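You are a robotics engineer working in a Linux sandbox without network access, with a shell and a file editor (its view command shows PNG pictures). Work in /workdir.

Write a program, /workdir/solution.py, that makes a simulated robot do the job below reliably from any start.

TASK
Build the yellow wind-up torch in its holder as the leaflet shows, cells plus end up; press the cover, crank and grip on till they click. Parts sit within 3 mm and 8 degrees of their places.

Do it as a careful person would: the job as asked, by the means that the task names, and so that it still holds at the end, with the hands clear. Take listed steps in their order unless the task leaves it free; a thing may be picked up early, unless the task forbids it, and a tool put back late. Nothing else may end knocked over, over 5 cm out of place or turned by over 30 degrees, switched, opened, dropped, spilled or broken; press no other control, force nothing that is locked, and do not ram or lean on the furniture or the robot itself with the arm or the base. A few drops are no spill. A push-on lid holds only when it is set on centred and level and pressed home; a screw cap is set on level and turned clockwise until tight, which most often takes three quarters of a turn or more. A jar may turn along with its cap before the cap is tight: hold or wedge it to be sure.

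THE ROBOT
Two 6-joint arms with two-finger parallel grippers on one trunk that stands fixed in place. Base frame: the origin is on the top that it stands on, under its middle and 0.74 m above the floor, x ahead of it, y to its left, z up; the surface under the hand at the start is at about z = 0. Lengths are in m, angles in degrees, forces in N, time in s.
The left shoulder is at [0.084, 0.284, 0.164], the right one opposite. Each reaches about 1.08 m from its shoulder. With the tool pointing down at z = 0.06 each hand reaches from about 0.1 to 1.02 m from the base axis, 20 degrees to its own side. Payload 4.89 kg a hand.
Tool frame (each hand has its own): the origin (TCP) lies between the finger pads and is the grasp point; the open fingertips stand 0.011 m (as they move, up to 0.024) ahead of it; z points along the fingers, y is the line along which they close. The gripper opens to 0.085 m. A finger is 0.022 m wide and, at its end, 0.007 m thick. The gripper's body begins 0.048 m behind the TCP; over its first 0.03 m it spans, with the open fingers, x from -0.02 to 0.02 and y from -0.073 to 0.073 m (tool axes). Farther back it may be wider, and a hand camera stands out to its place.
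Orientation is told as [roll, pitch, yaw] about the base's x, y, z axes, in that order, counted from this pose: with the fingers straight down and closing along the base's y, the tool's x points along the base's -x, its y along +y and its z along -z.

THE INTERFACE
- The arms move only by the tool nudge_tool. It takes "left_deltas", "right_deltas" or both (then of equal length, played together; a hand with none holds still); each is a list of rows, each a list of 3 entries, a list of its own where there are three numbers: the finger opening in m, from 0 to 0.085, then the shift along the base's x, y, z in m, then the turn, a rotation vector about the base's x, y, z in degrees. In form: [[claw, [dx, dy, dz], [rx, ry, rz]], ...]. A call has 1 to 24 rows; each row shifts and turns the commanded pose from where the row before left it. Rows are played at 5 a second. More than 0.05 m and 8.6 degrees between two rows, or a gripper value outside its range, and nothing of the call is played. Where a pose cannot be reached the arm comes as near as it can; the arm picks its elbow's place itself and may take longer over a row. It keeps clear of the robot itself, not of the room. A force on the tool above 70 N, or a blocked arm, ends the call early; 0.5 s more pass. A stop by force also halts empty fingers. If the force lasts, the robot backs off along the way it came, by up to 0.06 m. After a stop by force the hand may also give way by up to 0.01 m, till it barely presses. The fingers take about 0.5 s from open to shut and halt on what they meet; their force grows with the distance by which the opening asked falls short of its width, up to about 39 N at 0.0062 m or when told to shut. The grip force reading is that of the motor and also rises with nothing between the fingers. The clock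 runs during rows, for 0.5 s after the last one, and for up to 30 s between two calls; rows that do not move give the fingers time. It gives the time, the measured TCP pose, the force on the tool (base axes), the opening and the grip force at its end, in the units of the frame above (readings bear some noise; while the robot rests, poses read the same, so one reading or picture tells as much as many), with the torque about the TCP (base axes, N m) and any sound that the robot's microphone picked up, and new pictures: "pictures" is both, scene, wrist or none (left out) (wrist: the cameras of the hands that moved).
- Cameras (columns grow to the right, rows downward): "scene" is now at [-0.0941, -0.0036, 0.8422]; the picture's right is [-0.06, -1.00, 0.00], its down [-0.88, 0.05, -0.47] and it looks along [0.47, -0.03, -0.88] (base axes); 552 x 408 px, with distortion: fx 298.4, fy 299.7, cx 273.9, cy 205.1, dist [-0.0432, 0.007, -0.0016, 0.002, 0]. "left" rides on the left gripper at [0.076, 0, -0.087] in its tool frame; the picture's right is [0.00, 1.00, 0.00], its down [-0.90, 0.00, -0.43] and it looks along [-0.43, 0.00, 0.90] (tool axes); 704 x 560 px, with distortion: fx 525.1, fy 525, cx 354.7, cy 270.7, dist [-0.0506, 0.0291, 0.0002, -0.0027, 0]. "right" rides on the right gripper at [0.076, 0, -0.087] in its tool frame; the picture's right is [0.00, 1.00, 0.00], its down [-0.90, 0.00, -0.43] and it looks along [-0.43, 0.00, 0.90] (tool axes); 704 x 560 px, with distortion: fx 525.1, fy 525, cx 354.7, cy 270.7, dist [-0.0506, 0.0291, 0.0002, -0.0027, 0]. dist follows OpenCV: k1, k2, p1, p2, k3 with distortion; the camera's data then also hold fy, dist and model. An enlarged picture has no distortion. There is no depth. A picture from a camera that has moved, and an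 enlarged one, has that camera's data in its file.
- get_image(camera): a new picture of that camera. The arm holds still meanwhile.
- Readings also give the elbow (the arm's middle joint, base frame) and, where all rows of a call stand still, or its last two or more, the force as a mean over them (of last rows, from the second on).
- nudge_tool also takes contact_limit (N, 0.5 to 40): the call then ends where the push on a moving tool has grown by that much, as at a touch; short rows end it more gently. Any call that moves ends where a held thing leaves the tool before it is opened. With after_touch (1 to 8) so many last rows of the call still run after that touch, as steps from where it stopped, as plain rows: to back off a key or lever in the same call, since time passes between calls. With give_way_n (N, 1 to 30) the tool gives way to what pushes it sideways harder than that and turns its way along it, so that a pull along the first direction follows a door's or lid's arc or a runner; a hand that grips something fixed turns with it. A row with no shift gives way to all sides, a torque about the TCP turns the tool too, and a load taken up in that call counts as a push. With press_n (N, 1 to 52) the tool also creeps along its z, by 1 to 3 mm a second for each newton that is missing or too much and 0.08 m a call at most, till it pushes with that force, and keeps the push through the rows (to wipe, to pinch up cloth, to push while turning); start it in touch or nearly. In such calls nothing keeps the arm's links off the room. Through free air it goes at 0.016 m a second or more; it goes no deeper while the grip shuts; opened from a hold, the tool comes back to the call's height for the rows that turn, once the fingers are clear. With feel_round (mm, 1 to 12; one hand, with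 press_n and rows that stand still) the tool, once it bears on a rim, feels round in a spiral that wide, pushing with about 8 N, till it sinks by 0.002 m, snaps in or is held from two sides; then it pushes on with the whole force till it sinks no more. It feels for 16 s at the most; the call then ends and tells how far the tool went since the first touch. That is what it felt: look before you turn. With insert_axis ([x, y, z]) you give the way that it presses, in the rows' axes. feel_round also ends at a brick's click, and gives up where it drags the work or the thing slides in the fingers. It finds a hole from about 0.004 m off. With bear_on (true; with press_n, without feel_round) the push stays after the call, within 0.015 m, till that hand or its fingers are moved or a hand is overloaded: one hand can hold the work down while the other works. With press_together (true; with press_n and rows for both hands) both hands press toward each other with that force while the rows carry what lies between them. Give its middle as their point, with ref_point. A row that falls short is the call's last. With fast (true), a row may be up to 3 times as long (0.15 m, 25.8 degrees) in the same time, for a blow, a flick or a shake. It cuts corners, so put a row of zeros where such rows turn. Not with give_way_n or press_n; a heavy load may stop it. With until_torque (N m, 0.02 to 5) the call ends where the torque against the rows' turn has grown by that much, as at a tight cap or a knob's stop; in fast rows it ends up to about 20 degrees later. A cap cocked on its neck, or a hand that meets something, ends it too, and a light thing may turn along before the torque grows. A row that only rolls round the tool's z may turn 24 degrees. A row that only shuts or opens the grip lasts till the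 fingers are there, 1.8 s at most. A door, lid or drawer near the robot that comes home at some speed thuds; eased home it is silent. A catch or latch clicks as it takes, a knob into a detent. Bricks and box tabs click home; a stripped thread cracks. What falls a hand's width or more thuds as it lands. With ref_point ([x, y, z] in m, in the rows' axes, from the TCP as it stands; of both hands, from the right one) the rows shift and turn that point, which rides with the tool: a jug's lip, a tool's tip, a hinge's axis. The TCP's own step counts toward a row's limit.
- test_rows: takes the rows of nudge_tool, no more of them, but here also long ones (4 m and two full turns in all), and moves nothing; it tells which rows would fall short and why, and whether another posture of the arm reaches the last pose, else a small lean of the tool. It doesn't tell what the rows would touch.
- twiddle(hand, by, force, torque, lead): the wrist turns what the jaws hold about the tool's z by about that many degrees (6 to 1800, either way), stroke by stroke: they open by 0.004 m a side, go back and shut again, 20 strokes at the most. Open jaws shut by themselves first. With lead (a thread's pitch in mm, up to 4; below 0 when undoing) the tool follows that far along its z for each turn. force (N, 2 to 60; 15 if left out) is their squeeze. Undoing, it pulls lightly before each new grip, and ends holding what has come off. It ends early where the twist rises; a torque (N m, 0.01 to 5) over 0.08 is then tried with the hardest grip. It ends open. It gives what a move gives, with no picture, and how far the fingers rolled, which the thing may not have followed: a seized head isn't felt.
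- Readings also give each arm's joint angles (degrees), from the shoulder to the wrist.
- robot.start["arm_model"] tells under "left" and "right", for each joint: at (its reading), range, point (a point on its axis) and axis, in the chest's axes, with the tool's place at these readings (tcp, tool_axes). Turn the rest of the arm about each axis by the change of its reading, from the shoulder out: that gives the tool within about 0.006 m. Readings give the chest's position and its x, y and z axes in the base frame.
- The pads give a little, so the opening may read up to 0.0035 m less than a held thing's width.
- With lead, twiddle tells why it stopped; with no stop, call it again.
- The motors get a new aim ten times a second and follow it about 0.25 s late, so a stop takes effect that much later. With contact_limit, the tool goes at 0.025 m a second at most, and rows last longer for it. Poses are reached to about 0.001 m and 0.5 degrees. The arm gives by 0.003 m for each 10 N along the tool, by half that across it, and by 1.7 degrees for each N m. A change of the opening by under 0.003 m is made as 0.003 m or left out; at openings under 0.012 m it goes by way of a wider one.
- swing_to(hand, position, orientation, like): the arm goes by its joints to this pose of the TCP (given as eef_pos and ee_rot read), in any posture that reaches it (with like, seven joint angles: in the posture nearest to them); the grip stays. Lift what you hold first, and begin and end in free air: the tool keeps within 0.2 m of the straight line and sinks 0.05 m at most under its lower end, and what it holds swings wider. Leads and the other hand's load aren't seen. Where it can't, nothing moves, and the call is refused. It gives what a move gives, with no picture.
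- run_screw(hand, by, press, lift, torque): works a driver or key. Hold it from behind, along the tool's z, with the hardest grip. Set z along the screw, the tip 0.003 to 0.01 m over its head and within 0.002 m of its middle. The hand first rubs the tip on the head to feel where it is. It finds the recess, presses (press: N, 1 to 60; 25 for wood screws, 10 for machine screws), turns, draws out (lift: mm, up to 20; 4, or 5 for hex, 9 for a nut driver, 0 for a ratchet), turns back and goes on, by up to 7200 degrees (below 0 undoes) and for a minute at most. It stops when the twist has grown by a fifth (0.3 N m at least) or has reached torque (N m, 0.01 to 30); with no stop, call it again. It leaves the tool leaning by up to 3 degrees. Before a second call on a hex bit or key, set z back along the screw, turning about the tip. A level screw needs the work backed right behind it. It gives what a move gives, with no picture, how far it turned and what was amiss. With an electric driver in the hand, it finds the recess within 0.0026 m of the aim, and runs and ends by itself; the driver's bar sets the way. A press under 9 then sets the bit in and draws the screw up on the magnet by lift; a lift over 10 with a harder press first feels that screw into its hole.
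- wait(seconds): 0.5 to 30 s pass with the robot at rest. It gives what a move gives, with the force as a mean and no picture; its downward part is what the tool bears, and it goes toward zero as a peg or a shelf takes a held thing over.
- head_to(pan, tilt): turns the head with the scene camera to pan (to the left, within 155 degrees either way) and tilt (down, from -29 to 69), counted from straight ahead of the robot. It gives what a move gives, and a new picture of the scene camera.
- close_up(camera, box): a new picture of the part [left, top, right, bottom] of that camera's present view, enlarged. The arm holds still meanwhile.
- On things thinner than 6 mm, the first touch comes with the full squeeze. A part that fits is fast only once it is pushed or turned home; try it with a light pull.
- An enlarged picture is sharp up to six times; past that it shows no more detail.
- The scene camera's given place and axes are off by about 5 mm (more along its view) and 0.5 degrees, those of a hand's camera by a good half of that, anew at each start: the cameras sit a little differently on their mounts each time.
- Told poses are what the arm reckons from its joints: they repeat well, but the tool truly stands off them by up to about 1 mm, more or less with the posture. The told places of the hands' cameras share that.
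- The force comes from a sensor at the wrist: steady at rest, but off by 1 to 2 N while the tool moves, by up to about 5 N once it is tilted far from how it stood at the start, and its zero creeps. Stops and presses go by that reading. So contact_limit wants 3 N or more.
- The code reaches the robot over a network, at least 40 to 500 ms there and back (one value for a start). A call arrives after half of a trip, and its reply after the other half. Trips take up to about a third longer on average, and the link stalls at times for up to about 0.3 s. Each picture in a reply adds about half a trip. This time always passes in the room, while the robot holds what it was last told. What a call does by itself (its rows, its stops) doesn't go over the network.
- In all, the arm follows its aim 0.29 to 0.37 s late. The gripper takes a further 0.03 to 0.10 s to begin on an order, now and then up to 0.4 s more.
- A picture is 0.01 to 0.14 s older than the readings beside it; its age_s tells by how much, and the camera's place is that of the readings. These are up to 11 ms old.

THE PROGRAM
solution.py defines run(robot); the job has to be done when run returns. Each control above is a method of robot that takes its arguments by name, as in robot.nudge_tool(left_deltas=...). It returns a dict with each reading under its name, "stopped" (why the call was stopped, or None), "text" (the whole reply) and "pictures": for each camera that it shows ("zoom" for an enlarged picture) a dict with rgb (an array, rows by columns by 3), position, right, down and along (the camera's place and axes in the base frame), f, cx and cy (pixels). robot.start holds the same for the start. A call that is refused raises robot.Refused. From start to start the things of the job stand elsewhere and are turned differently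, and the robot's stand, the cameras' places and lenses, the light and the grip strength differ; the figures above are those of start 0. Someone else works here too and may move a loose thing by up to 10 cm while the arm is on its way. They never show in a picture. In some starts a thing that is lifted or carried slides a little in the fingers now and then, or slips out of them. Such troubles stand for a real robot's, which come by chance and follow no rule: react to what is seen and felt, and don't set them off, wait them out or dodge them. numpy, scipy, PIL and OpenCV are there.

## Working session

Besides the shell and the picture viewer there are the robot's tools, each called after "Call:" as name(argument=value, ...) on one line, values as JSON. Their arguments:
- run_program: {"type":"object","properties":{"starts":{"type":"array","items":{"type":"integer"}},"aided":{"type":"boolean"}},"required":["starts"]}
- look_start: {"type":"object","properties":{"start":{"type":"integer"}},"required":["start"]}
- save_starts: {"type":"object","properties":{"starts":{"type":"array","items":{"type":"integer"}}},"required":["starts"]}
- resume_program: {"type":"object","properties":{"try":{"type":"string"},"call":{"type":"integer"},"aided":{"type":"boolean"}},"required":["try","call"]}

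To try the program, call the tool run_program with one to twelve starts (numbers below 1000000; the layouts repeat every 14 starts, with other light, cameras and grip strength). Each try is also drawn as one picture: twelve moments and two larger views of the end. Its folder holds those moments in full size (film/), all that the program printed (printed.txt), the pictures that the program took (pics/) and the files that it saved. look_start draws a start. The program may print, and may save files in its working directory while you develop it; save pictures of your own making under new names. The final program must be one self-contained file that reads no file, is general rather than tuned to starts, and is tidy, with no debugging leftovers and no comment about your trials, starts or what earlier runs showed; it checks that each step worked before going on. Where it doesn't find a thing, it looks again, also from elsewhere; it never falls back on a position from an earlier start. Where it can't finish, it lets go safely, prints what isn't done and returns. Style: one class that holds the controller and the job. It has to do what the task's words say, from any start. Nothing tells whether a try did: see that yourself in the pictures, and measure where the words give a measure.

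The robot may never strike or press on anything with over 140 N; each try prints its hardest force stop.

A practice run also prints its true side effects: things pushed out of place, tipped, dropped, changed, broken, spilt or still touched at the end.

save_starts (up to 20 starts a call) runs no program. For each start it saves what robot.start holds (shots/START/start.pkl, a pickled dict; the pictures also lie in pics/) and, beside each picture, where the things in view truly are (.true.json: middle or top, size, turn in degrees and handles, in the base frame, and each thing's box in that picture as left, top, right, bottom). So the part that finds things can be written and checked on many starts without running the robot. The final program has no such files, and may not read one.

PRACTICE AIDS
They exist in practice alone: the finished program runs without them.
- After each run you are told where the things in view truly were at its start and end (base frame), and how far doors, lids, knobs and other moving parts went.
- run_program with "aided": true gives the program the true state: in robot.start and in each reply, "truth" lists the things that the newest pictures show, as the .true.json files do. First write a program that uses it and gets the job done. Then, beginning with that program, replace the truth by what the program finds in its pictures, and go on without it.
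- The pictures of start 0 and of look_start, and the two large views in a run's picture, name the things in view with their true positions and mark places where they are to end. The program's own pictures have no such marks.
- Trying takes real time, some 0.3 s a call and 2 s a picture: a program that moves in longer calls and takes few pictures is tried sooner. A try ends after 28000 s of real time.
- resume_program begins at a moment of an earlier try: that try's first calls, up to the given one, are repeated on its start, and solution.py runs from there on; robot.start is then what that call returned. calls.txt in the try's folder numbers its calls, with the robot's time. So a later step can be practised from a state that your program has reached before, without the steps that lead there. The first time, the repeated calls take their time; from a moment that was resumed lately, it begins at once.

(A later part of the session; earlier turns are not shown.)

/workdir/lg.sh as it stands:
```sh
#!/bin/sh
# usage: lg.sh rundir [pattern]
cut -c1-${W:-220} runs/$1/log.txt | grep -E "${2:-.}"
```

Call:
run_program(starts=[83,84,85,86,87,88,89,90,91,95], aided=true)

```text
start 83: the program ran to its end; ended at 1400 s after 908 calls; force stops 0; side effects: none; picture: runs/033_start83/film.png
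truly, at the start (base frame, m): bottom case middle [0.323, 0.246, 0.016], turned -92.0 degrees; dynamo middle [0.12, 0.167, 0.01], turned -93.0 degrees; white gear middle [0.246, 0.213, 0.006], turned -82.0 degrees; blue gear middle [0.073, 0.125, 0.006], turned -96.0 degrees; red gear middle [-0.003, 0.218, 0.013], turned -115.0 degrees; switch board middle [-0.003, -0.08, 0.018], turned -92.0 degrees; triple reflector middle [0.052, -0.169, 0.013], turned -86.0 degrees; flat lens middle [-0.005, -0.12, 0.018], turned -92.0 degrees; top cover middle [0.296, -0.249, 0.014], turned -131.0 degrees; crank arm middle [0.08, -0.229, 0.008], turned -40.0 degrees; leaflet middle [0.491, -0.045, 0.133], turned -93.0 degrees; gear carton middle [0.53, 0.44, 0.065], turned -87.0 degrees; dynamo carton middle [0.54, -0.41, 0.05], turned -94.0 degrees
truly, at the end (base frame, m): bottom case middle [0.165, -0.013, 0.024], turned -90.0 degrees; push button middle [0.165, -0.053, 0.042], turned 5.0 degrees; triple reflector middle [0.165, -0.067, 0.024], turned -90.0 degrees; top cover middle [0.165, -0.013, 0.033], turned -90.0 degrees; crank arm middle [0.17, -0.024, 0.054], turned -87.0 degrees; crank grip middle [0.171, -0.041, 0.061], turned -34.0 degrees
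truly, parts that move: sample box inner wall turns from 90 (shut) to 0 (open) degrees: 0 at the start, 0 to 0 on the way, 0 at the end
The torch is built.

start 84: the program ran to its end; ended at 1807 s after 1007 calls; force stops 0; side effects: none; picture: runs/033_start84/film.png
truly, at the start (base frame, m): bottom case middle [0.267, 0.268, 0.016], turned -87.0 degrees; short cell middle [0.087, 0.081, 0.009], turned -103.0 degrees; short cell middle [0.242, 0.131, 0.009], turned -31.0 degrees; short cell middle [0.208, 0.23, 0.009], turned 35.0 degrees; dynamo middle [0.151, 0.136, 0.01], turned -91.0 degrees; white gear middle [0.198, 0.128, 0.006], turned -83.0 degrees; blue gear middle [0.053, 0.172, 0.006], turned -63.0 degrees; switch board middle [0.004, -0.151, 0.018], turned -74.0 degrees; triple reflector middle [0.198, -0.216, 0.013], turned -111.0 degrees; flat lens middle [0.015, -0.189, 0.018], turned -74.0 degrees; top cover middle [0.267, -0.309, 0.014], turned -87.0 degrees; crank grip middle [0.07, -0.202, 0.008], turned -87.0 degrees; gear carton middle [0.53, 0.44, 0.065], turned -87.0 degrees; leaflet middle [0.427, 0.084, 0.133], turned -88.0 degrees; dynamo carton middle [0.54, -0.41, 0.05], turned -94.0 degrees
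truly, at the end (base frame, m): bottom case middle [0.165, -0.013, 0.024], turned -90.0 degrees; push button middle [0.165, -0.052, 0.042], turned -104.0 degrees; triple reflector middle [0.165, -0.067, 0.024], turned -90.0 degrees; top cover middle [0.165, -0.013, 0.033], turned -90.0 degrees; crank arm middle [0.17, -0.025, 0.054], turned -89.0 degrees; crank grip middle [0.17, -0.041, 0.061], turned -18.0 degrees
The torch is built.

start 85: the program ran to its end; ended at 1463 s after 931 calls; force stops 0; side effects: none; picture: runs/033_start85/film.png
truly, at the start (base frame, m): bottom case middle [0.281, 0.231, 0.016], turned -86.0 degrees; dynamo middle [0.07, 0.092, 0.01], turned -114.0 degrees; white gear middle [0.012, 0.142, 0.006], turned -120.0 degrees; blue gear middle [0.108, 0.167, 0.006], turned -85.0 degrees; switch board middle [0.045, -0.101, 0.018], turned -122.0 degrees; triple reflector middle [0.11, -0.221, 0.013], turned -100.0 degrees; flat lens middle [0.023, -0.135, 0.018], turned -122.0 degrees; top cover middle [0.231, -0.256, 0.014], turned -88.0 degrees; gear carton middle [0.53, 0.44, 0.065], turned -87.0 degrees; leaflet middle [0.428, 0.041, 0.133], turned -90.0 degrees; dynamo carton middle [0.54, -0.41, 0.05], turned -94.0 degrees; adapter middle [0.253, 0.566, 0.011], turned 4.0 degrees
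truly, at the end (base frame, m): bottom case middle [0.165, -0.012, 0.024], turned -90.0 degrees; short cell middle [0.165, -0.037, 0.02], turned 96.0 degrees; switch board middle [0.166, -0.051, 0.025], turned -90.0 degrees; push button middle [0.165, -0.051, 0.042], turned -79.0 degrees; top cover middle [0.165, -0.012, 0.033], turned -90.0 degrees; crank arm middle [0.17, -0.024, 0.054], turned -88.0 degrees; crank grip middle [0.17, -0.04, 0.061], turned -25.0 degrees
truly, parts that move: sample box inner wall turns from 90 (shut) to 0 (open) degrees: 0 at the start, 0 to 0 on the way, 0 at the end; sample box wall top turns from 90 (shut) to 0 (open) degrees: -0 at the start, -0 to -0 on the way, -0 at the end; sample box front wall turns from 90 (shut) to 0 (open) degrees: -0 at the start, -0 to -0 on the way, -0 at the end
The torch is built.

start 86: the program ran to its end; ended at 1557 s after 507 calls; force stops 0; side effects: none; picture: runs/033_start86/film.png
truly, at the start (base frame, m): bottom case middle [0.258, 0.267, 0.016], turned -82.0 degrees; short cell middle [0.18, 0.164, 0.009], turned -23.0 degrees; dynamo middle [0.109, 0.158, 0.01], turned -98.0 degrees; white gear middle [0.083, 0.228, 0.006], turned -72.0 degrees; blue gear middle [0.024, 0.133, 0.006], turned -103.0 degrees; switch board middle [0.043, -0.153, 0.018], turned -118.0 degrees; triple reflector middle [0.156, -0.23, 0.013], turned -83.0 degrees; flat lens middle [0.024, -0.188, 0.018], turned -118.0 degrees; top cover middle [0.252, -0.281, 0.014], turned -114.0 degrees; crank grip middle [0.096, -0.229, 0.008], turned -99.0 degrees; leaflet middle [0.44, -0.059, 0.133], turned -95.0 degrees; gear carton middle [0.53, 0.44, 0.065], turned -87.0 degrees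; dynamo carton middle [0.54, -0.41, 0.05], turned -94.0 degrees
truly, at the end (base frame, m): bottom case middle [0.165, -0.012, 0.024], turned -90.0 degrees; short cell middle [0.181, -0.037, 0.02], turned -16.0 degrees; short cell middle [0.149, -0.037, 0.02], turned -70.0 degrees; short cell middle [0.176, 0.005, 0.018], turned 85.0 degrees; dynamo middle [0.109, 0.158, 0.01], turned -98.0 degrees; white gear middle [0.083, 0.228, 0.006], turned -72.0 degrees; blue gear middle [0.024, 0.133, 0.006], turned -103.0 degrees; red gear middle [0.136, 0.288, 0.013], turned -76.0 degrees; switch board middle [0.043, -0.153, 0.018], turned -118.0 degrees; push button middle [0.105, -0.177, 0.009], turned -77.0 degrees; triple reflector middle [0.156, -0.23, 0.013], turned -83.0 degrees; flat lens middle [0.024, -0.188, 0.018], turned -118.0 degrees; top cover middle [0.252, -0.281, 0.014], turned -114.0 degrees; crank arm middle [0.077, -0.298, 0.008], turned -6.0 degrees; crank grip middle [0.096, -0.229, 0.008], turned -99.0 degrees
truly, parts that move: sample box inner wall turns from 90 (shut) to 0 (open) degrees: 0 at the start, 0 to 0 on the way, 0 at the end; sample box wall top turns from 90 (shut) to 0 (open) degrees: -0 at the start, -0 to -0 on the way, -0 at the end
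Stopped: the cell 3 could not be fitted.
Not fitted: cell 3, dynamo, white gear, blue gear, red gear, board, button, lens, reflector, cover, crank, grip.

start 87: the program ran to its end; ended at 1957 s after 1012 calls; force stops 0; side effects: none; picture: runs/033_start87/film.png
truly, at the start (base frame, m): bottom case middle [0.26, 0.19, 0.016], turned -92.0 degrees; short cell middle [0.097, 0.109, 0.009], turned -22.0 degrees; dynamo middle [0.122, 0.164, 0.01], turned -79.0 degrees; white gear middle [0.184, 0.193, 0.006], turned -60.0 degrees; blue gear middle [0.024, 0.161, 0.006], turned -100.0 degrees; switch board middle [0.007, -0.143, 0.018], turned -76.0 degrees; triple reflector middle [0.061, -0.088, 0.013], turned -119.0 degrees; flat lens middle [0.017, -0.182, 0.018], turned -76.0 degrees; top cover middle [0.255, -0.257, 0.014], turned -116.0 degrees; crank arm middle [-0.014, -0.247, 0.008], turned -24.0 degrees; gear carton middle [0.53, 0.44, 0.065], turned -87.0 degrees; leaflet middle [0.477, -0.001, 0.133], turned -80.0 degrees; dynamo carton middle [0.54, -0.41, 0.05], turned -94.0 degrees
truly, at the end (base frame, m): bottom case middle [0.165, -0.013, 0.024], turned -90.0 degrees; push button middle [0.165, -0.053, 0.042], turned 15.0 degrees; triple reflector middle [0.165, -0.067, 0.024], turned -90.0 degrees; top cover middle [0.165, -0.013, 0.033], turned -90.0 degrees; crank arm middle [0.17, -0.025, 0.054], turned -89.0 degrees; crank grip middle [0.17, -0.041, 0.061], turned -178.0 degrees
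truly, parts that move: sample box inner wall turns from 90 (shut) to 0 (open) degrees: 0 at the start, 0 to 0 on the way, 0 at the end; sample box wall top turns from 90 (shut) to 0 (open) degrees: -0 at the start, -0 to -0 on the way, -0 at the end; sample box front wall turns from 90 (shut) to 0 (open) degrees: -0 at the start, -0 to -0 on the way, -0 at the end
The torch is built.

start 88: the program ran to its end; ended at 1968 s after 1150 calls; force stops 0; side effects: none; picture: runs/033_start88/film.png
truly, at the start (base frame, m): bottom case middle [0.031, -0.145, 0.016], turned 110.0 degrees; short cell middle [0.133, -0.164, 0.009], turned 138.0 degrees; dynamo middle [0.265, -0.029, 0.01], turned 98.0 degrees; white gear middle [0.187, -0.256, 0.006], turned 68.0 degrees; blue gear middle [0.312, -0.001, 0.006], turned 83.0 degrees; red gear middle [0.314, -0.246, 0.013], turned 76.0 degrees; switch board middle [0.306, 0.137, 0.018], turned 104.0 degrees; triple reflector middle [0.233, 0.241, 0.013], turned 71.0 degrees; flat lens middle [0.296, 0.176, 0.018], turned 104.0 degrees; top cover middle [0.043, 0.186, 0.014], turned 84.0 degrees; crank arm middle [0.3, 0.234, 0.008], turned 135.0 degrees; slotted rest middle [0.301, 0.157, 0.005], turned 104.0 degrees
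truly, at the end (base frame, m): bottom case middle [0.135, 0.012, 0.024], turned 90.0 degrees; push button middle [0.135, 0.052, 0.042], turned 66.0 degrees; triple reflector middle [0.135, 0.066, 0.024], turned 90.0 degrees; top cover middle [0.135, 0.012, 0.033], turned 90.0 degrees; crank arm middle [0.146, 0.009, 0.054], turned 0.0 degrees; crank grip middle [0.162, 0.009, 0.061], turned 179.0 degrees
truly, parts that move: sample box inner wall turns from 90 (shut) to 0 (open) degrees: 0 at the start, 0 to 0 on the way, 0 at the end; sample box wall top turns from 90 (shut) to 0 (open) degrees: -0 at the start, -0 to -0 on the way, -0 at the end
The torch is built.

start 89: the program ran to its end; ended at 1711 s after 1042 calls; force stops 0; side effects: none; picture: runs/033_start89/film.png
truly, at the start (base frame, m): bottom case middle [0.26, 0.199, 0.016], turned -99.0 degrees; dynamo middle [0.024, 0.078, 0.01], turned -107.0 degrees; white gear middle [0.072, 0.139, 0.006], turned -65.0 degrees; blue gear middle [0.172, 0.203, 0.006], turned -95.0 degrees; red gear middle [0.015, 0.242, 0.013], turned -58.0 degrees; switch board middle [0.03, -0.084, 0.018], turned -98.0 degrees; triple reflector middle [0.037, -0.191, 0.013], turned -77.0 degrees; flat lens middle [0.025, -0.124, 0.018], turned -98.0 degrees; top cover middle [0.283, -0.169, 0.014], turned -91.0 degrees; crank arm middle [0.17, -0.206, 0.008], turned -22.0 degrees; crank grip middle [0.158, -0.302, 0.008], turned -82.0 degrees; leaflet middle [0.443, -0.054, 0.133], turned -87.0 degrees; gear carton middle [0.53, 0.44, 0.065], turned -87.0 degrees; dynamo carton middle [0.54, -0.41, 0.05], turned -94.0 degrees; adapter middle [0.253, 0.566, 0.011], turned 4.0 degrees
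truly, at the end (base frame, m): bottom case middle [0.165, -0.013, 0.024], turned -90.0 degrees; push button middle [0.166, -0.052, 0.042], turned -73.0 degrees; triple reflector middle [0.166, -0.067, 0.024], turned -90.0 degrees; top cover middle [0.165, -0.013, 0.033], turned -90.0 degrees; crank arm middle [0.17, -0.025, 0.054], turned -89.0 degrees; crank grip middle [0.17, -0.041, 0.061], turned -73.0 degrees
truly, parts that move: sample box inner wall turns from 90 (shut) to 0 (open) degrees: 0 at the start, 0 to 0 on the way, 0 at the end; sample box wall top turns from 90 (shut) to 0 (open) degrees: -0 at the start, -0 to -0 on the way, -0 at the end
The torch is built.

start 90: the program ran to its end; ended at 1724 s after 1027 calls; force stops 0; side effects: none; picture: runs/033_start90/film.png
truly, at the start (base frame, m): bottom case middle [0.273, 0.268, 0.016], turned -99.0 degrees; dynamo middle [0.254, 0.139, 0.01], turned -56.0 degrees; white gear middle [0.023, 0.111, 0.006], turned -52.0 degrees; blue gear middle [0.098, 0.135, 0.006], turned -101.0 degrees; switch board middle [-0.013, -0.147, 0.018], turned -91.0 degrees; triple reflector middle [0.193, -0.217, 0.013], turned -104.0 degrees; flat lens middle [-0.014, -0.187, 0.018], turned -91.0 degrees; top cover middle [0.276, -0.2, 0.014], turned -94.0 degrees; leaflet middle [0.464, -0.052, 0.133], turned -98.0 degrees; gear carton middle [0.53, 0.44, 0.065], turned -87.0 degrees; dynamo carton middle [0.54, -0.41, 0.05], turned -94.0 degrees; adapter middle [0.253, 0.566, 0.011], turned 4.0 degrees
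truly, at the end (base frame, m): bottom case middle [0.165, -0.012, 0.024], turned -90.0 degrees; push button middle [0.165, -0.052, 0.042], turned -119.0 degrees; triple reflector middle [0.165, -0.066, 0.024], turned -90.0 degrees; top cover middle [0.165, -0.012, 0.033], turned -90.0 degrees; crank arm middle [0.17, -0.024, 0.054], turned -88.0 degrees; crank grip middle [0.171, -0.04, 0.061], turned -124.0 degrees
truly, parts that move: sample box inner wall turns from 90 (shut) to 0 (open) degrees: 0 at the start, 0 to 0 on the way, 0 at the end; sample box wall top turns from 90 (shut) to 0 (open) degrees: -0 at the start, -0 to -0 on the way, -0 at the end; sample box right front ear turns from 90 (shut) to 0 (open) degrees: -0 at the start, -0 to -0 on the way, -0 at the end; sample box front wall turns from 90 (shut) to 0 (open) degrees: -0 at the start, -0 to -0 on the way, -0 at the end; sample box left front ear turns from 90 (shut) to 0 (open) degrees: -0 at the start, -0 to -0 on the way, -0 at the end
The torch is built.

start 91: the program did not end by itself; ended at 959 s after 469 calls; force stops 0; side effects: wu dynamo is still touched; picture: runs/033_start91/film.png
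truly, at the start (base frame, m): bottom case middle [0.028, -0.251, 0.016], turned 78.0 degrees; short cell middle [-0.033, -0.088, 0.009], turned 117.0 degrees; short cell middle [0.212, -0.107, 0.009], turned 125.0 degrees; dynamo middle [0.24, -0.035, 0.01], turned 78.0 degrees; white gear middle [0.169, -0.23, 0.006], turned 120.0 degrees; blue gear middle [0.301, -0.083, 0.006], turned 120.0 degrees; red gear middle [0.258, -0.264, 0.013], turned 109.0 degrees; switch board middle [0.254, 0.055, 0.018], turned 55.0 degrees; triple reflector middle [0.186, 0.199, 0.013], turned 90.0 degrees; flat lens middle [0.277, 0.088, 0.018], turned 55.0 degrees; top cover middle [0.034, 0.147, 0.014], turned 70.0 degrees; crank arm middle [0.137, 0.25, 0.008], turned 172.0 degrees; crank grip middle [0.219, 0.258, 0.008], turned 107.0 degrees
truly, at the end (base frame, m): bottom case middle [0.135, 0.013, 0.024], turned 90.0 degrees; short cell middle [0.118, 0.037, 0.02], turned 161.0 degrees; short cell middle [0.135, 0.037, 0.02], turned 84.0 degrees; short cell middle [0.151, 0.037, 0.02], turned 114.0 degrees; dynamo middle [0.216, -0.04, 0.063], turned 80.0 degrees; white gear middle [0.169, -0.23, 0.006], turned 120.0 degrees; blue gear middle [0.301, -0.083, 0.006], turned 120.0 degrees; red gear middle [0.258, -0.264, 0.013], turned 109.0 degrees; switch board middle [0.254, 0.055, 0.018], turned 55.0 degrees; triple reflector middle [0.186, 0.199, 0.013], turned 90.0 degrees; flat lens middle [0.277, 0.088, 0.018], turned 55.0 degrees; top cover middle [0.034, 0.147, 0.014], turned 70.0 degrees; crank arm middle [0.137, 0.25, 0.008], turned 172.0 degrees; crank grip middle [0.219, 0.258, 0.008], turned 107.0 degrees; slotted rest middle [0.266, 0.071, 0.005],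 turned 55.0 degrees; leaflet middle [-0.173, 0.051, 0.133], turned 86.0 degrees
truly, parts that move: sample box inner wall turns from 90 (shut) to 0 (open) degrees: 0 at the start, 0 to 0 on the way, 0 at the end

start 95: the program ran to its end; ended at 1942 s after 1128 calls; force stops 0; side effects: none; picture: runs/033_start95/film.png
truly, at the start (base frame, m): bottom case middle [0.277, 0.244, 0.016], turned -76.0 degrees; dynamo middle [0.121, 0.139, 0.01], turned -100.0 degrees; white gear middle [0.05, 0.244, 0.006], turned -95.0 degrees; blue gear middle [0.061, 0.139, 0.006], turned -96.0 degrees; red gear middle [-0.002, 0.231, 0.013], turned -91.0 degrees; switch board middle [0.026, -0.108, 0.018], turned -96.0 degrees; triple reflector middle [0.154, -0.22, 0.013], turned -115.0 degrees; flat lens middle [0.022, -0.148, 0.018], turned -96.0 degrees; top cover middle [0.298, -0.195, 0.014], turned -91.0 degrees; leaflet middle [0.447, -0.002, 0.133], turned -92.0 degrees; gear carton middle [0.53, 0.44, 0.065], turned -87.0 degrees; dynamo carton middle [0.54, -0.41, 0.05], turned -94.0 degrees
truly, at the end (base frame, m): bottom case middle [0.165, -0.013, 0.024], turned -90.0 degrees; push button middle [0.165, -0.052, 0.042], turned 2.0 degrees; triple reflector middle [0.165, -0.067, 0.024], turned -91.0 degrees; top cover middle [0.165, -0.013, 0.033], turned -90.0 degrees; crank arm middle [0.169, -0.024, 0.054], turned -89.0 degrees; crank grip middle [0.169, -0.04, 0.061], turned -72.0 degrees
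truly, parts that move: sample box inner wall turns from 90 (shut) to 0 (open) degrees: 0 at the start, 0 to 0 on the way, 0 at the end; sample box wall top turns from 90 (shut) to 0 (open) degrees: -0 at the start, -0 to -0 on the way, -0 at the end
The torch is built.
```

```bash
cd /workdir && W=170 ./lg.sh 033_start88 | awk '/== crank/{f=1} f' | grep -v "room\|slide\|heard None" | head -90; echo; W=200 ./lg.sh 033_start91 | tail -12; cat runs/033_start91/printed.txt | tail -5; tail -3 runs/033_start91/calls.txt | cut -c1-200
```

```text
1630 == crank ('left', True) cost 5.26 seating True [0.0 0.0 26.6 y0.0 t0.0] [131.5 8.8 46.9 y0.3 t0.0]
1635   163 sight_host red gear score 0.52 [131.0 9.1 29.9 y0.3 t0.0]
1635   host alone [0.2 -0.2 -0.0 y0.0 t0.0] 0.75
1635   164 sight_host red gear score 0.75 [131.2 8.9 29.9 y0.3 t0.0]
1643   165 take crank score 0.81 [309.9 224.2 0.0 y135.0 t0.0]
1652 width 16.1 [ 0.2 -0.2  0.2]
1652   166 sight_hold crank score 0.73 [310.4 224.6 0.0 y136.1 t0.0]
1652   in hand [-0.0 0.0 -26.3 y0.9 t0.1] bias [-0.1 0.0 0.1 y-0.0 t0.1]
1662 DROPPED crank [161.8 44.1 65.0 y22.6 t0.3]
1678   167 close views 3 crank [174.67  49.45  54.01]
1678   places [205.05  58.84  10.  ]
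1678   168 fits_near crank score 0.72 [228.1 57.7 8.0 y-166.3 t89.5]
1678 found crank [228.1 57.7 8.0 y-166.3 t89.5] guided None
1678 == crank ('left', True) cost 31.75 seating False [5.0 21.8 5.7 y-1.4 t90.0] None
1703   169 take crank score 0.86 [227.9 57.7 8.0 y-166.5 t89.5]
1712 width 11.5 [ 0.6 -0.4  0.5]
1712   170 sight_hold crank score 0.70 [227.8 58.3 8.0 y-165.8 t89.5]
1712   in hand [-4.2 5.4 -21.6 y0.6 t90.1] bias [0.6 -1.0 -0.0 y0.7 t0.4]
1715 put down crank [262.7 -14.0 8.5 y90.6 t90.1] [268.1 -7.5 29.5 y90.0 t6.0] 30.46
1728   171 check_hold crank score 0.82 [263.0 -13.7 75.2 y90.5 t90.7]
1737   near [-0.2 3.1 -0.3 y-1.2 t1.0]
1739   low [0.1 0.9 -0.2 y-1.1 t1.0] [ 0.1 -0.1  0.4]
1739   172 check_hold crank score 0.85 [262.6 -13.2 7.8 y90.4 t89.8]
1739   offset [0.1 0.9 -0.2 y-1.1 t1.0] [ 0.1 -0.1  0.4]
1756   173 close views 3 crank [270.19   0.04   7.29]
1756   places [264.57  -2.57   4.  ]
1756   174 fits_near crank score 0.67 [261.9 -14.3 8.5 y89.6 t90.6]
1756 found crank [261.9 -14.3 8.1 y89.6 t90.6] guided None
1756 == crank ('left', True) cost 30.0 seating False [14.0 18.4 9.7 y-90.0 t90.0] None
1779   175 take crank score 0.78 [261.8 -14.3 8.1 y89.3 t90.6]
1789 width 43.9 [ 0.5 -0.6 -0.3]
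1789   176 sight_hold crank score 0.67 [261.6 -14.0 8.1 y89.3 t90.6]
1789   in hand [10.4 13.8 -18.2 y-90.1 t90.1] bias [-0.1 0.3 0.4 y-0.3 t0.5]
1792 put down crank [256.0 -17.0 4.7 y0.1 t36.1] [269.9 -8.4 23.8 y90.0 t54.0] 7.13
1808   177 check_hold crank score 0.74 [254.8 -17.2 71.7 y-0.1 t35.5]
1815   near [0.4 1.6 2.3 y-0.7 t0.7]
1817   low [0.2 -0.2 -0.2 y-0.7 t0.8] [-1.1  0.7 -0.8]
1817   178 check_hold crank score 0.73 [256.1 -17.0 5.0 y-0.2 t35.9]
1817   offset [0.2 -0.2 -0.2 y-0.7 t0.8] [-1.1  0.7 -0.8]
1837   179 close views 3 crank [270.  -21.4   8. ]
1837   places [270.38 -15.02   4.  ]
1837   180 fits_near crank score 0.83 [255.7 -17.3 0.4 y2.8 t0.1]
1837 found crank [255.7 -17.3 0.0 y2.8 t0.0] guided None
1837 == crank ('left', True) cost 4.81 seating True [0.0 0.0 26.6 y180.0 t0.0] [131.2 8.9 46.9 y0.3 t0.0]
1851   181 sight_host red gear score 0.62 [131.8 8.7 29.9 y0.1 t0.0]
1851   host alone [-0.6 0.2 0.0 y0.0 t0.0] 0.8
1851   182 sight_host red gear score 0.80 [131.2 8.9 29.9 y0.1 t0.0]
1854   183 take crank score 0.80 [255.7 -17.4 0.0 y2.8 t0.0]
1865 width 16.1 [ 0.6 -0.5 -0.1]
1865   184 sight_hold crank score 0.70 [255.6 -17.2 0.0 y2.4 t0.0]
1865   in hand [0.7 0.1 -26.7 y179.7 t0.1] bias [0.5 0.0 0.7 y-0.1 t0.3]
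1872   185 check_hold crank score 0.82 [131.0 9.0 67.8 y0.1 t0.2]
1878   near [0.1 0.2 10.6 y0.2 t1.1]
1882   low [0.4 -0.0 1.0 y0.2 t1.1] [ 0.  -0.2  0.9]
1882   186 check_hold crank score 0.78 [132.1 8.9 48.6 y0.2 t0.8]
1882   offset [0.4 -0.0 1.0 y0.2 t1.1] [ 0.  -0.2  0.9]
1895   press 2.09 [0.  0.2 1.1] 1
1896   press 1.69 [-0.5  0.3  4.7] 1
1897   press 1.09 [-0.9  0.   9.9] 1
1898 heard snap stopped None
1898   press 0.29 [-1.9 -0.1 11.1] 2
1901 home True
1901 == grip ('left', True) cost 3.32 seating True [0.0 0.0 28.2 y110.0 t0.0] [161.2 9.0 53.9 y0.1 t0.0]
1905   187 sight_host crank score 0.45 [131.5 8.7 46.9 y0.5 t0.0]
1905   host alone [0.9 0.2 0.0 y-0.1 t0.0] 0.63
1905   188 sight_host crank score 0.63 [132.4 8.8 46.9 y0.4 t0.0]
1911   189 take grip score 0.92 [114.7 213.1 0.0 y0.0 t0.0]
1918 width 13.9 [ 0.8 -0.3 -0.1]
1918   190 sight_hold grip score 0.80 [114.5 212.8 0.0 y0.0 t0.0]
1918   in hand [-0.4 0.1 -27.9 y-110.1 t0.3] bias [0.1 -0.2 0.2 y-0.0 t0.2]
1927   191 check_hold grip score 0.71 [162.3 8.1 73.7 y70.0 t0.1]
1933   near [-0.3 0.4 10.8 y69.6 t0.4]
1936   low [-0.2 0.2 0.9 y69.6 t0.3] [ 0.7 -0.2  1.2]
1936   192 check_hold grip score 0.74 [162.6 9.2 55.4 y70.0 t0.5]
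1936   offset [-0.2 0.2 0.9 y69.6 t0.3] [ 0.7 -0.2  1.2]
1949   press 0.89 [ 0.7 -0.3  5. ] 2
1950   press 0.39 [ 0.7 -0.5  9.9] 2
1950 heard snap stopped None
1950   press -0.91 [ 0.8  0.2 13.4] 3
1954 home True
1955   193 straighten_crank crank score 0.76 [131.9 9.3 46.9 y-0.2 t0.0]
1955   crank [0.4 0.7 0.0 y-0.7 t0.0]
1968 real time 2772 cpu 526 {'swing_to': (88, 117), 'head_to': (3, 3), 'close_up': (217, 147), 'test_rows': (172, 257), 'nudge_tool': (529, 1038), 'wait': (141, 105)}

894   77 sight_hold dynamo score 0.69 [241.1 -36.0 -0.0 y4.4 t0.0]
894   in hand [-0.0 -0.5 -35.8 y-45.8 t0.2] bias [0.0 0.1 -0.2 y-0.3 t0.3]
902 DROPPED dynamo [172.0 -39.3 50.4 y59.5 t0.2]
922   78 close views 3 dynamo [171.99 -39.26  27.  ]
922   places [210.14 -40.11  13.  ]
922   79 fits_near dynamo score 0.65 [201.0 -37.7 12.3 y80.2 t90.0]
922 found dynamo [201.0 -37.7 12.1 y170.2 t90.0] guided None
922 == dynamo ('right', False) cost 25.81 seating False [-17.0 0.0 15.3 y180.0 t80.0] None
944   80 take dynamo score 0.74 [201.4 -37.2 12.1 y-99.9 t90.0]
955 width 23.6 [ 0.2  0.7 -0.3]
955   81 sight_hold dynamo score 0.71 [202.3 -36.8 12.1 y-100.1 t90.0]
955   in hand [11.7 -0.5 -18.8 y154.1 t80.0] bias [0.3 0.0 -0.5 y-0.6 t0.7]
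467 955.1 s nudge_tool
468 955.4 s close_up
469 958.5 s nudge_tool
```

```bash
cd /workdir && W=190 ./lg.sh 033_start86 | awk '/== cell 3/{f=1} f' | grep -v "room\|slide\|heard None" | head -60
```

```text
398 == cell 3 ('right', False) cost 8.35 seating True [0.0 0.0 33.5 y70.0 t0.0] [165.0 -36.7 11.0 y-90.0 t0.0]
407   36 sight_host case score 0.65 [164.6 -12.4 8.0 y-89.9 t0.0]
407   host alone [-0.0 0.0 0.0 y0.0 t0.0] 0.65
415   37 take cell 3 score 0.68 [179.6 164.3 0.0 y0.0 t0.0]
426 width 14.1 [0. 0. 1.]
426   38 sight_hold cell 3 score 0.66 [179.5 164.3 0.0 y-0.0 t0.0]
426   in hand [0.3 -0.1 -33.2 y-70.1 t0.1] bias [0.1 0.0 0.0 y-0.0 t0.4]
437 DROPPED cell 3 [166.2 -25.1 50.7 y103.9 t0.1]
456   39 close views 3 cell 3 [166.14 -25.12  47.6 ]
456   places [177.88   7.63  13.  ] [141.88  13.63   7.  ] [141.88  -4.37   4.  ] [144.88 -73.37   4.  ]
456   40 fits_near cell 3 score 0.68 [167.4 6.3 19.0 y-75.6 t89.8]
456 found cell 3 [167.4 6.3 19.0 y-4.8 t89.8] guided None
456 NO PLAN cell 3
504   41 close views 3 cell 3 [175.95   5.55  18.99]
504   places [178.7   5.3  16. ] [166.7  53.3  28. ] [139.7  20.3  19. ] [139.7 -12.7  22. ]
504   42 fits_near cell 3 score 0.66 [167.4 5.9 18.2 y54.0 t89.5]
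504 found cell 3 [167.4 5.9 18.2 y-4.1 t89.5] guided None
504 NO PLAN cell 3
552   43 close views 3 cell 3 [175.96   5.32  18.27]
552   places [178.71   5.07  19.  ] [142.71  26.07  22.  ] [139.71 -21.93   7.  ] [145.71 -42.93  37.  ]
552   44 fits_near cell 3 score 0.68 [167.4 6.3 18.0 y-56.8 t89.6]
552 found cell 3 [167.4 6.3 18.0 y-4.5 t89.6] guided None
552 NO PLAN cell 3
608   45 close views 3 cell 3 [175.89   5.59  18.09]
608   places [175.63   5.34  16.  ] [130.63  44.34   4.  ] [142.63  26.34  25.  ] [139.63  -6.66   4.  ]
608   46 fits_near cell 3 score 0.63 [167.5 6.0 18.0 y26.3 t89.1]
608 found cell 3 [167.5 6.0 18.0 y-3.4 t89.1] guided None
608 NO PLAN cell 3
655   47 close views 3 cell 3 [176.     5.5   18.15]
655   places [175.74   5.24  19.  ] [139.74  17.24   4.  ] [145.74 -24.76  28.  ] [181.74  53.24  31.  ]
655   48 fits_near cell 3 score 0.67 [167.3 6.0 18.2 y63.8 t89.8]
655 found cell 3 [167.3 6.0 18.2 y-3.6 t89.8] guided None
655 NO PLAN cell 3
703   49 close views 3 cell 3 [175.83   5.44  18.23]
703   places [175.58   5.19  19.  ] [136.58  32.19  10.  ] [139.58 -27.81  31.  ] [127.58 -12.81   4.  ]
703   50 fits_near cell 3 score 0.65 [167.4 6.1 17.9 y-40.0 t89.1]
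703 found cell 3 [167.4 6.1 17.9 y-3.9 t89.1] guided None
703 NO PLAN cell 3
749   51 close views 3 cell 3 [175.89   5.48  18.08]
749   places [178.64   5.23  16.  ] [142.64 -24.77  19.  ] [139.64  20.23  10.  ] [172.64  53.23   7.  ]
749   52 fits_near cell 3 score 0.68 [167.4 5.8 17.8 y28.4 t89.7]
749 found cell 3 [167.4 5.8 17.8 y-4.5 t89.7] guided None
749 NO PLAN cell 3
798   53 close views 3 cell 3 [175.96   5.13  17.83]
798   places [175.71   4.88  19.  ] [139.71 -28.12  37.  ] [142.71  52.88  19.  ] [136.71  28.88   7.  ]
798   54 fits_near cell 3 score 0.66 [167.4 6.0 18.2 y-93.3 t90.0]
798 found cell 3 [167.4 6.0 18.2 y-5.1 t90.0] guided None
798 NO PLAN cell 3
852   55 close views 3 cell 3 [175.89   5.24  18.18]
852   places [178.64   4.99  16.  ] [142.64  28.99   4.  ] [142.64 -22.01   7.  ] [139.64 -28.01  37.  ]
852   56 fits_near cell 3 score 0.65 [167.3 6.2 18.2 y-7.3 t89.3]
852 found cell 3 [167.3 6.2 18.2 y-4.0 t89.3] guided None
852 NO PLAN cell 3
908   57 close views 3 cell 3 [175.86   5.57  18.35]
908   places [178.61   5.31  19.  ] [139.61  17.31   4.  ] [145.61 -24.69  28.  ] [181.61  53.31  31.  ]
908   58 fits_near cell 3 score 0.67 [167.1 5.9 18.0 y-3.7 t89.5]
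908 found cell 3 [167.1 5.9 18.0 y-3.4 t89.5] guided None
908 NO PLAN cell 3
957   59 close views 3 cell 3 [175.67   5.43  18.07]
957   places [175.41   5.17  16.  ] [127.41  38.17   4.  ] [148.41  20.17  34.  ] [127.41 -42.83   7.  ]
```

```bash
cd /workdir && python - <<'E'
import sys; sys.path.insert(0,'/workdir')
from hd import *
import inspect; print(open('hd.py').read()[:900])
E
python mv.py 033_start86:40,42; cat tmp/r1.py | head -30; cat src/20_arm.py | sed -n 95,198p
```

```text
import sys; sys.path.insert(0,'/workdir')
from dv import *
import dv,fitdev
def LS(f):
    if ':' in f: r,n=f.split(':'); f=glob.glob(f'/workdir/runs/{r}/v/{int(n):03d}_*.set')[0]
    d=pickle.load(open(f,'rb')); vs=[]
    for q in d['views']:
        v=make_view(cv2.imdecode(q['png'],1),q['camera'],q['focal'],q['centre']); v.hidden=[np.float64(h) for h in q['hidden']]; vs.append(v)
    d['views']=vs; d['f']=f; d=SimpleNamespace(**d); d.entry=KINDS[d.name]
    d.known={k:p for k,p in d.poses.items() if k!=d.name}
    d.others=cKDTree(np.vstack([apply(p,KINDS[k].cloud) for k,p in d.known.items()])); d.loose=[k for k in d.known if k not in ['holder',*d.built]]
    return d
def raw(v,S=480):
    im=v.rgb[::-1,::-1]; h,w=im.shape[:2]; k=S/max(h,w); im=cv2.resize(np.ascontiguousarray(im),(int(w*k),int(h*k)),interpolation=cv2.INTER_AREA)
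    return np.pad(im,((0,S-im.shape[0]),(0,S-im.shape[1]
import sys; sys.path.insert(0,'/workdir')
from dv import *
def ld(run,state='fail'):
    K=int(run.split('start')[1])%14
    b=X(SimpleNamespace(start=pickle.load(open(f'/workdir/shots/{K}/start.pkl','rb')))); b.load(f'/workdir/runs/{run}/state_{state}.pkl'); b.hand=None; b.say=lambda *a:None
    return b
if __name__=='__main__':
  for run in sys.argv[1:]:
    b=ld(run); name=[n for n in STEPS if n not in b.built][0]; E=KINDS[name]; start=b.poses[name]
    t=time.time(); P=list(pinches(E,start)); print(run,name,mmm(start),'pinches',len(P),round(time.time()-t,1),'shunned',len(b.shunned))
    if not P: continue
    S=[len(settings(E,inverse(h)@start,w))>0 for h,w,d in P]; print('  settable',sum(S),round(time.time()-t,1))
    for play in (.012,.004):
        g=np.array([b.finger_gaps(name,[h],w,w+play)[0] for h,w,d in P]); print('  play',play,'gaps>0.3',(g>.0003).sum(),'best',np.round(np.sort(g)[::-1][:5]*1000,1))
    for arm in ARMS:
        c=b.arm_costs(name,*arm,[way_up(h) for h,w,d in P],P[0][1]+.006); print('  ',arm,np.isfinite(c).sum(),(np.isfinite(c)&(g>.0003)).sum())
    sixth = -np.arctan2(x @ np.cross(z, link), x @ link)
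    return np.array([*pose[:3, 3], pitch, np.degrees(fifth), np.degrees(sixth)])


def hand_spheres(opening):
    """Rows of x, y, z, radius in the hand's frame that cover the fingers, knuckles and camera, and how far
    each may reach into the zones round the robot's body."""
    tip, half = -tip_depth(opening), opening / 2
    spheres = [(-0.082, 0, 0.103, 0.03, 0.019), (-0.05, 0, 0.125, 0.025, 0.019), (0.036, 0, 0.1, 0.026, 0.019)]
    coupler = np.linspace((half + 0.026, tip + 0.049), (0.058 + 0.04 * opening, 0.063 + 0.26 * opening), 4)
    for side in (-1, 1):
        spheres += [(x, side * (half + 0.0036), tip + z, 0.0042, 0)
                    for x in (-0.0075, 0, 0.0075) for z in (0.0036, 0.013, 0.023)]
        spheres += [(0, side * (half + 0.009), tip + 0.013, 0.007, 0),
                    (0, side * (half + 0.012), tip + 0.027, 0.009, 0), (0, side * 0.021, 0.073, 0.023, 0)]
        spheres += [(x, side * y, z, 0.009, 0)
                    for x in (-0.007, 0.007) for y, z in [(half + 0.007, tip + 0.042), *coupler]]
    return np.array(spheres)


def fingertips(narrowest, widest):
    """The outer corners of the fingertips in the hand's frame."""
    return np.array(list(itertools.product((-0.011, 0.011), (-widest / 2 - 0.007, widest / 2 + 0.007), [-tip_depth(narrowest)])))


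def way_up(pose, flat=False):
    """The poses by which a hand leaves with a part: upward along its pads at first, then back along its fingers.
    On the flat way it backs out close over the table before it rises."""
    up = unit(UP - pose[2, 1] * pose[:3, 1])
    back = 0.038 * (pose[:3, 2] - pose[:3, 2] @ up * up)
    middle = [0.003 * up, 0.7 * back + 0.003 * up] if flat else [0.012 * up, back / 2 + 0.031 * up]
    return [moved(pose, shift) for shift in (0, *middle, back + 0.05 * up / up[2])]


def capsule_spheres(capsules, count=7):
    share = np.linspace(0, 1, count)[None, :, None]
    centres = np.concatenate([a[:, None] + share * (b - a)[:, None] for a, b, _ in capsules], axis=1)
    return centres, np.repeat([r for _, _, r in capsules], count)


def slab(pose, size, rounding=0.0, margin=0.0):
    """An obstacle: a box about a pose whose four upright edges are rounded."""
    return np.array([*inverse(pose)[:3].ravel(), *(np.array(size) / 2), rounding, margin])


def rod(start, end, radius, margin=0.0):
    start, end = np.array(start, float), np.array(end, float)
    pose = frame((start + end) / 2)
    pose[:3, :3] = Rotation.align_vectors([end - start], [UP])[0].as_matrix()
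    return slab(pose, (2 * radius, 2 * radius, np.linalg.norm(end - start)), radius, margin)


def capsule(start, end, radius):
    return rod(start, end, 0, radius)


def slab_distances(slabs, points):
    """Signed distances, less the margins, of points (..., 3) from each slab: (..., slabs)."""
    slabs = np.asarray(slabs)
    into = slabs[:, :12].reshape(-1, 4)
    local = np.abs(points @ into[:, :3].T + into[:, 3]).reshape(*points.shape[:-1], len(slabs), 3)
    x, y, z = np.moveaxis(local - slabs[:, 12:15], -1, 0)
    x, y = x + slabs[:, 15], y + slabs[:, 15]
    flat = np.hypot(np.maximum(x, 0), np.maximum(y, 0)) + np.minimum(np.maximum(x, y), 0) - slabs[:, 15]
    return np.hypot(np.maximum(flat, 0), np.maximum(z, 0)) + np.minimum(np.maximum(flat, z), 0) - slabs[:, 16]


TABLE = slab(frame((0.15, 0, -0.05)), (2, 2, 0.1))
FEET = [rod(ARM_BASE * mirror * (1, 1, 0), ARM_BASE * mirror * (1, 1, 0.25), 0.076, 0.004) for mirror in MIRROR.values()]
MAST = [rod((0, 0, 0), (0, 0, 0.058), 0.05, 0.006), rod((0, 0, 0), (0, 0, 0.09), 0.04, 0.006),
        slab(frame((-0.018, 0, 0.096)), (0.174, 0.053, 0.021), 0.004, 0.004),
        slab(frame((-0.075, 0, 0.11)), (0.066, 0.066, 0.04), 0.03, 0.008),
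        rod((0, 0, 0.1), (-0.14, 0, 0.84), 0.018, 0.01), slab(frame((-0.13, 0, 0.87)), (0.16, 0.13, 0.12), 0, 0.01)]


def body_zones(hand):
    """The zones round the mast, the pedestals and the other, parked arm that an arm's controller keeps out of."""
    shoulder, upper_arm = [(a[0], b[0]) for a, b, _ in arm_links(HANDS[hand == "left"], PARKED)[0][:2]]
    feet = [ARM_BASE * mirror * (1, 1, 0) for mirror in (MIRROR[hand] * (1, -1, 1), MIRROR[hand])]
    return np.array([rod((0, 0, 0), (0, 0, 0.055), 0.063), rod((0, 0, 0), (0, 0, 0.103), 0.042),
                     capsule((-0.006, 0, 0.1), (-0.14, 0, 0.84), 0.014), capsule(*shoulder, 0.087),
                     capsule(*upper_arm, 0.065), *(rod(foot + 0.028 * UP, foot + 0.084 * UP, 0.107) for foot in feet)])


ZONES = {hand: body_zones(hand) for hand in HANDS}


def zone_gaps(hand, centres, radii):
    """The gaps of an arm's spheres from those zones and, from the wrist on, from its own shoulder and upper arm."""
    gaps = slab_distances(ZONES[hand], centres)
    gaps[:, :28, -1] = 1
    gaps = gaps.min(axis=2)
    shoulder = centres[:, :1] + 1.06 * (centres[:, :7] - centres[:, :1])
    for link, radius in ((shoulder, 0.088), (centres[:, 7:14], 0.082)):
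        own = np.linalg.norm(centres[:, 28:, None] - link[:, None], axis=3).min(axis=2) - radius
        gaps[:, 28:] = np.minimum(gaps[:, 28:], own)
    return (gaps - radii).min(axis=1)


def bay_round(holder):
    """The walls behind and beside the holder, which is bolted to the table, and the cartons along them."""
    return [slab(holder @ frame((0, 0.57, 0)), (4, 0.2, 4), 0, 0.02), slab(holder @ frame((0.645, 0, 0)), (0.2, 4, 4), 0, 0.015),
            slab(holder @ frame((0, 0.39, 0)), (4, 0.22, 0.28), 0, 0.01),
            slab(holder @ frame((-1.2, 0.35, 0)), (1, 0.3, 0.6), 0, 0.01)]
```

View /workdir/tmp/m.png

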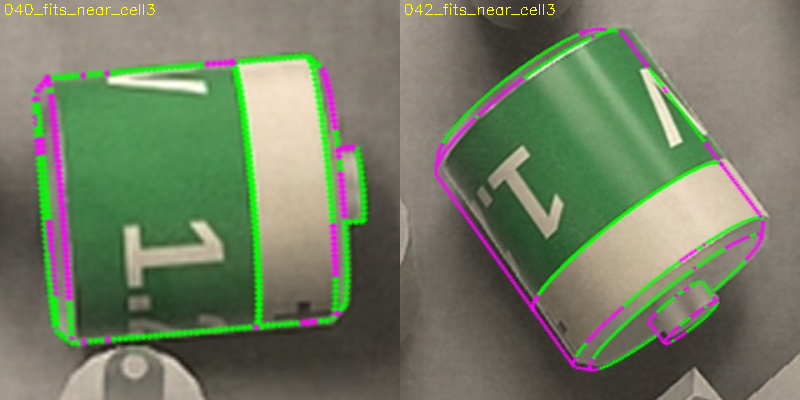

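```bash
cd /workdir && for r in runs/033_*; do n=$(basename $r); echo "== $n"; W=130 ./lg.sh $n "layout|DROPPED|LOST|take failed|NOT SECURE|travel f|made up|found.*guided [-0-9]|straighten |real time|wide views|changes" | cut -c1-130 | awk '{printf "%s\n",$0}' | grep -v "DROPPED" | head -14; echo "   plans: $(grep -o '== [a-z]* *[a-z0-9]* (' $r/log.txt | sort | uniq -c | awk '$1>2{printf "%s %s%s; ",$1,$3,$4}')"; done
```

```text
== 033_start83
0 layout 13 ['cell 1', 'dynamo', 'red gear', 'lens', 'crank']
34 travel failed no path [   176.59     16.12     80.        0.    90000.   177765.73]
453   changes [ 93. 225.   7.] [159.  27.   4.] [150.  24.  34.] [165. -63.  28.]
517 travel failed no path [   176.76    -32.06     90.        0.    90000.   178839.24]
1400 real time 1947 cpu 267 {'swing_to': (34, 47), 'head_to': (2, 2), 'close_up': (174, 131), 'test_rows': (131, 141), 'nudge_tool
   plans: 3 cell1; 3 dynamo(; 3 redgear; 
== 033_start84
0 layout 0 ['cell 2', 'white gear', 'board', 'reflector', 'grip']
39 travel failed no path [   170.73      8.08     80.        0.    90000.   177856.69]
253   changes [315. 189.   4.] [150.  45.  25.] [156.  48.   7.] [162. -15.  40.]
272 travel failed no path [   177.31    -31.57     90.        0.    90000.   178746.43]
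1806 real time 2477 cpu 403 {'swing_to': (56, 80), 'head_to': (3, 3), 'close_up': (196, 168), 'test_rows': (147, 211), 'nudge_tool
   plans: 3 cell2; 3 grip(; 4 reflector(; 
== 033_start85
0 layout 1 ['cell 1', 'dynamo', 'red gear', 'lens', 'crank']
34 travel failed no path [   181.22     22.55     80.        0.    90000.   177702.11]
377 travel failed no path [   177.92    -31.79     90.        0.    90000.   178693.94]
1190 travel made up [-2.19  3.02 -2.93]
1463 real time 1929 cpu 242 {'swing_to': (62, 75), 'head_to': (1, 1), 'close_up': (162, 133), 'test_rows': (134, 148), 'nudge_tool
   plans: 3 cell1; 4 crank(; 3 lens(; 
== 033_start86
0 layout 2 ['case', 'cell 3', 'blue gear', 'button', 'cover']
45 travel failed no path [   179.03     17.       80.        0.    90000.   177553.96]
1557 real time 2490 cpu 745 {'swing_to': (10, 16), 'head_to': (1, 1), 'close_up': (118, 117), 'test_rows': (104, 431), 'nudge_tool
   plans: 
== 033_start87
0 layout 3 ['cell 2', 'white gear', 'board', 'reflector', 'grip']
42 travel failed no path [   182.34      5.39     80.        0.    90000.   176333.48]
782 travel failed no path [   177.72    -31.39     90.        0.    90000.   178689.67]
1344   changes [  -6. -108.    4.] [159. -63.  22.] [174.  42.   4.] [159.  39.  46.]
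1956 real time 2651 cpu 433 {'swing_to': (38, 63), 'head_to': (2, 3), 'close_up': (190, 195), 'test_rows': (147, 247), 'nudge_tool
   plans: 3 board(; 4 cell2; 4 reflector(; 3 whitegear; 
== 033_start88
0 layout 4 ['cell 1', 'dynamo', 'red gear', 'lens', 'crank']
19 travel failed no path [  114.49     2.62   120.       0.   90000.   64324.2 ]
27 travel failed no path [    151.99      24.27      80.         0.     90000.   -178877.26]
27 travel failed no path [   126.99     24.27    130.        0.    90000.   124072.53]
174 travel failed no path [  109.85    10.     120.       0.   90000.   64135.21]
174 travel failed no path [    147.35     -11.65      70.         0.     90000.   -179155.  ]
926   changes [231. -69.  19.] [126.   3.   4.] [141.  57.  10.]
1099 NOT SECURE red gear
1155   changes [126.  12.  40.]
1182 found red gear [131.6 8.9 29.9 y0.0 t0.0] guided -0.0
1462 LOST lens 0.0 [136.3 77.6 67.3 y89.6 t0.1]
1480 found lens [135.3 78.3 11.9 y90.1 t0.0] guided 0.0
1968 real time 2772 cpu 526 {'swing_to': (88, 117), 'head_to': (3, 3), 'close_up': (217, 147), 'test_rows': (172, 257), 'nudge_too
   plans: 4 cell1; 4 crank(; 3 lens(; 3 redgear; 
== 033_start89
0 layout 5 ['case', 'cell 3', 'blue gear', 'button', 'cover']
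34 travel failed no path [   181.34     14.24     80.        0.    90000.   177098.7 ]
465 travel failed no path [   177.87    -31.62     90.        0.    90000.   178688.51]
1710 real time 2485 cpu 418 {'swing_to': (50, 66), 'head_to': (1, 1), 'close_up': (194, 146), 'test_rows': (152, 186), 'nudge_tool
   plans: 3 cell3; 7 cover(; 
== 033_start90
0 layout 6 ['cell 2', 'white gear', 'board', 'reflector', 'grip']
33 travel failed no path [   168.48     16.74     80.        0.    90000.   178727.29]
85 travel failed stopped [   165.17    -12.67     63.96      0.    90000.   -33112.75]
85 LOST case 0.0 [173.0 9.3 42.9 y-90.4 t0.5]
414 travel failed no path [   178.16    -31.47     90.        0.    90000.   178645.94]
1216   changes [ 141. -168.   13.] [156. -63.  31.] [165.  39.  28.] [141. -21.  49.]
1296 travel failed stopped [   289.94     21.01     96.45 -20386.1   39635.27 115539.89]
1296 LOST reflector 0.0 [200.4 -134.7 61.2 y-13.1 t84.8]
1724 real time 2548 cpu 506 {'swing_to': (56, 76), 'head_to': (3, 4), 'close_up': (200, 144), 'test_rows': (153, 225), 'nudge_tool
   plans: 4 board(; 4 reflector(; 
== 033_start91
0 layout 7 ['cell 1', 'dynamo', 'red gear', 'lens', 'crank']
44 travel failed no path [    150.74      34.92      80.         0.     90000.   -178070.28]
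179 travel failed no path [  110.31    10.01   120.       0.   90000.   64074.63]
179 travel failed no path [    147.81     -11.64      70.         0.     90000.   -179209.77]
425   changes [ 150. -150.   10.] [117. -45.  28.] [126.  15.   7.] [120. -24.  28.]
503 travel failed stopped [  317.3    -11.46    76.51 29850.85 31563.16 56038.83]
503 LOST cell 1 0.0 [273.7 -39.9 52.8 y127.7 t39.9]
564   changes [ 243. -177.    4.] [117. -45.  28.] [126.  15.   7.] [120. -24.  28.]
   plans: 4 cell1; 
== 033_start95
0 layout 11 ['case', 'cell 3', 'blue gear', 'button', 'cover']
34 travel failed no path [   182.49     12.8      80.        0.    90000.   176865.67]
257 travel failed no path [   176.9     -32.14     70.        0.    90000.   178828.99]
553 take failed [0.1 0.2 0.0 y0.2 t0.5] [ 0.3 -0.7  0.2]
1676 NOT SECURE cover
1697 found cover [164.9 -12.6 21.9 y-87.7 t3.3] guided 0.0
1942 real time 3075 cpu 748 {'swing_to': (56, 79), 'head_to': (3, 3), 'close_up': (212, 157), 'test_rows': (162, 265), 'nudge_tool
   plans: 3 bluegear; 5 cell3; 3 cover(; 
```

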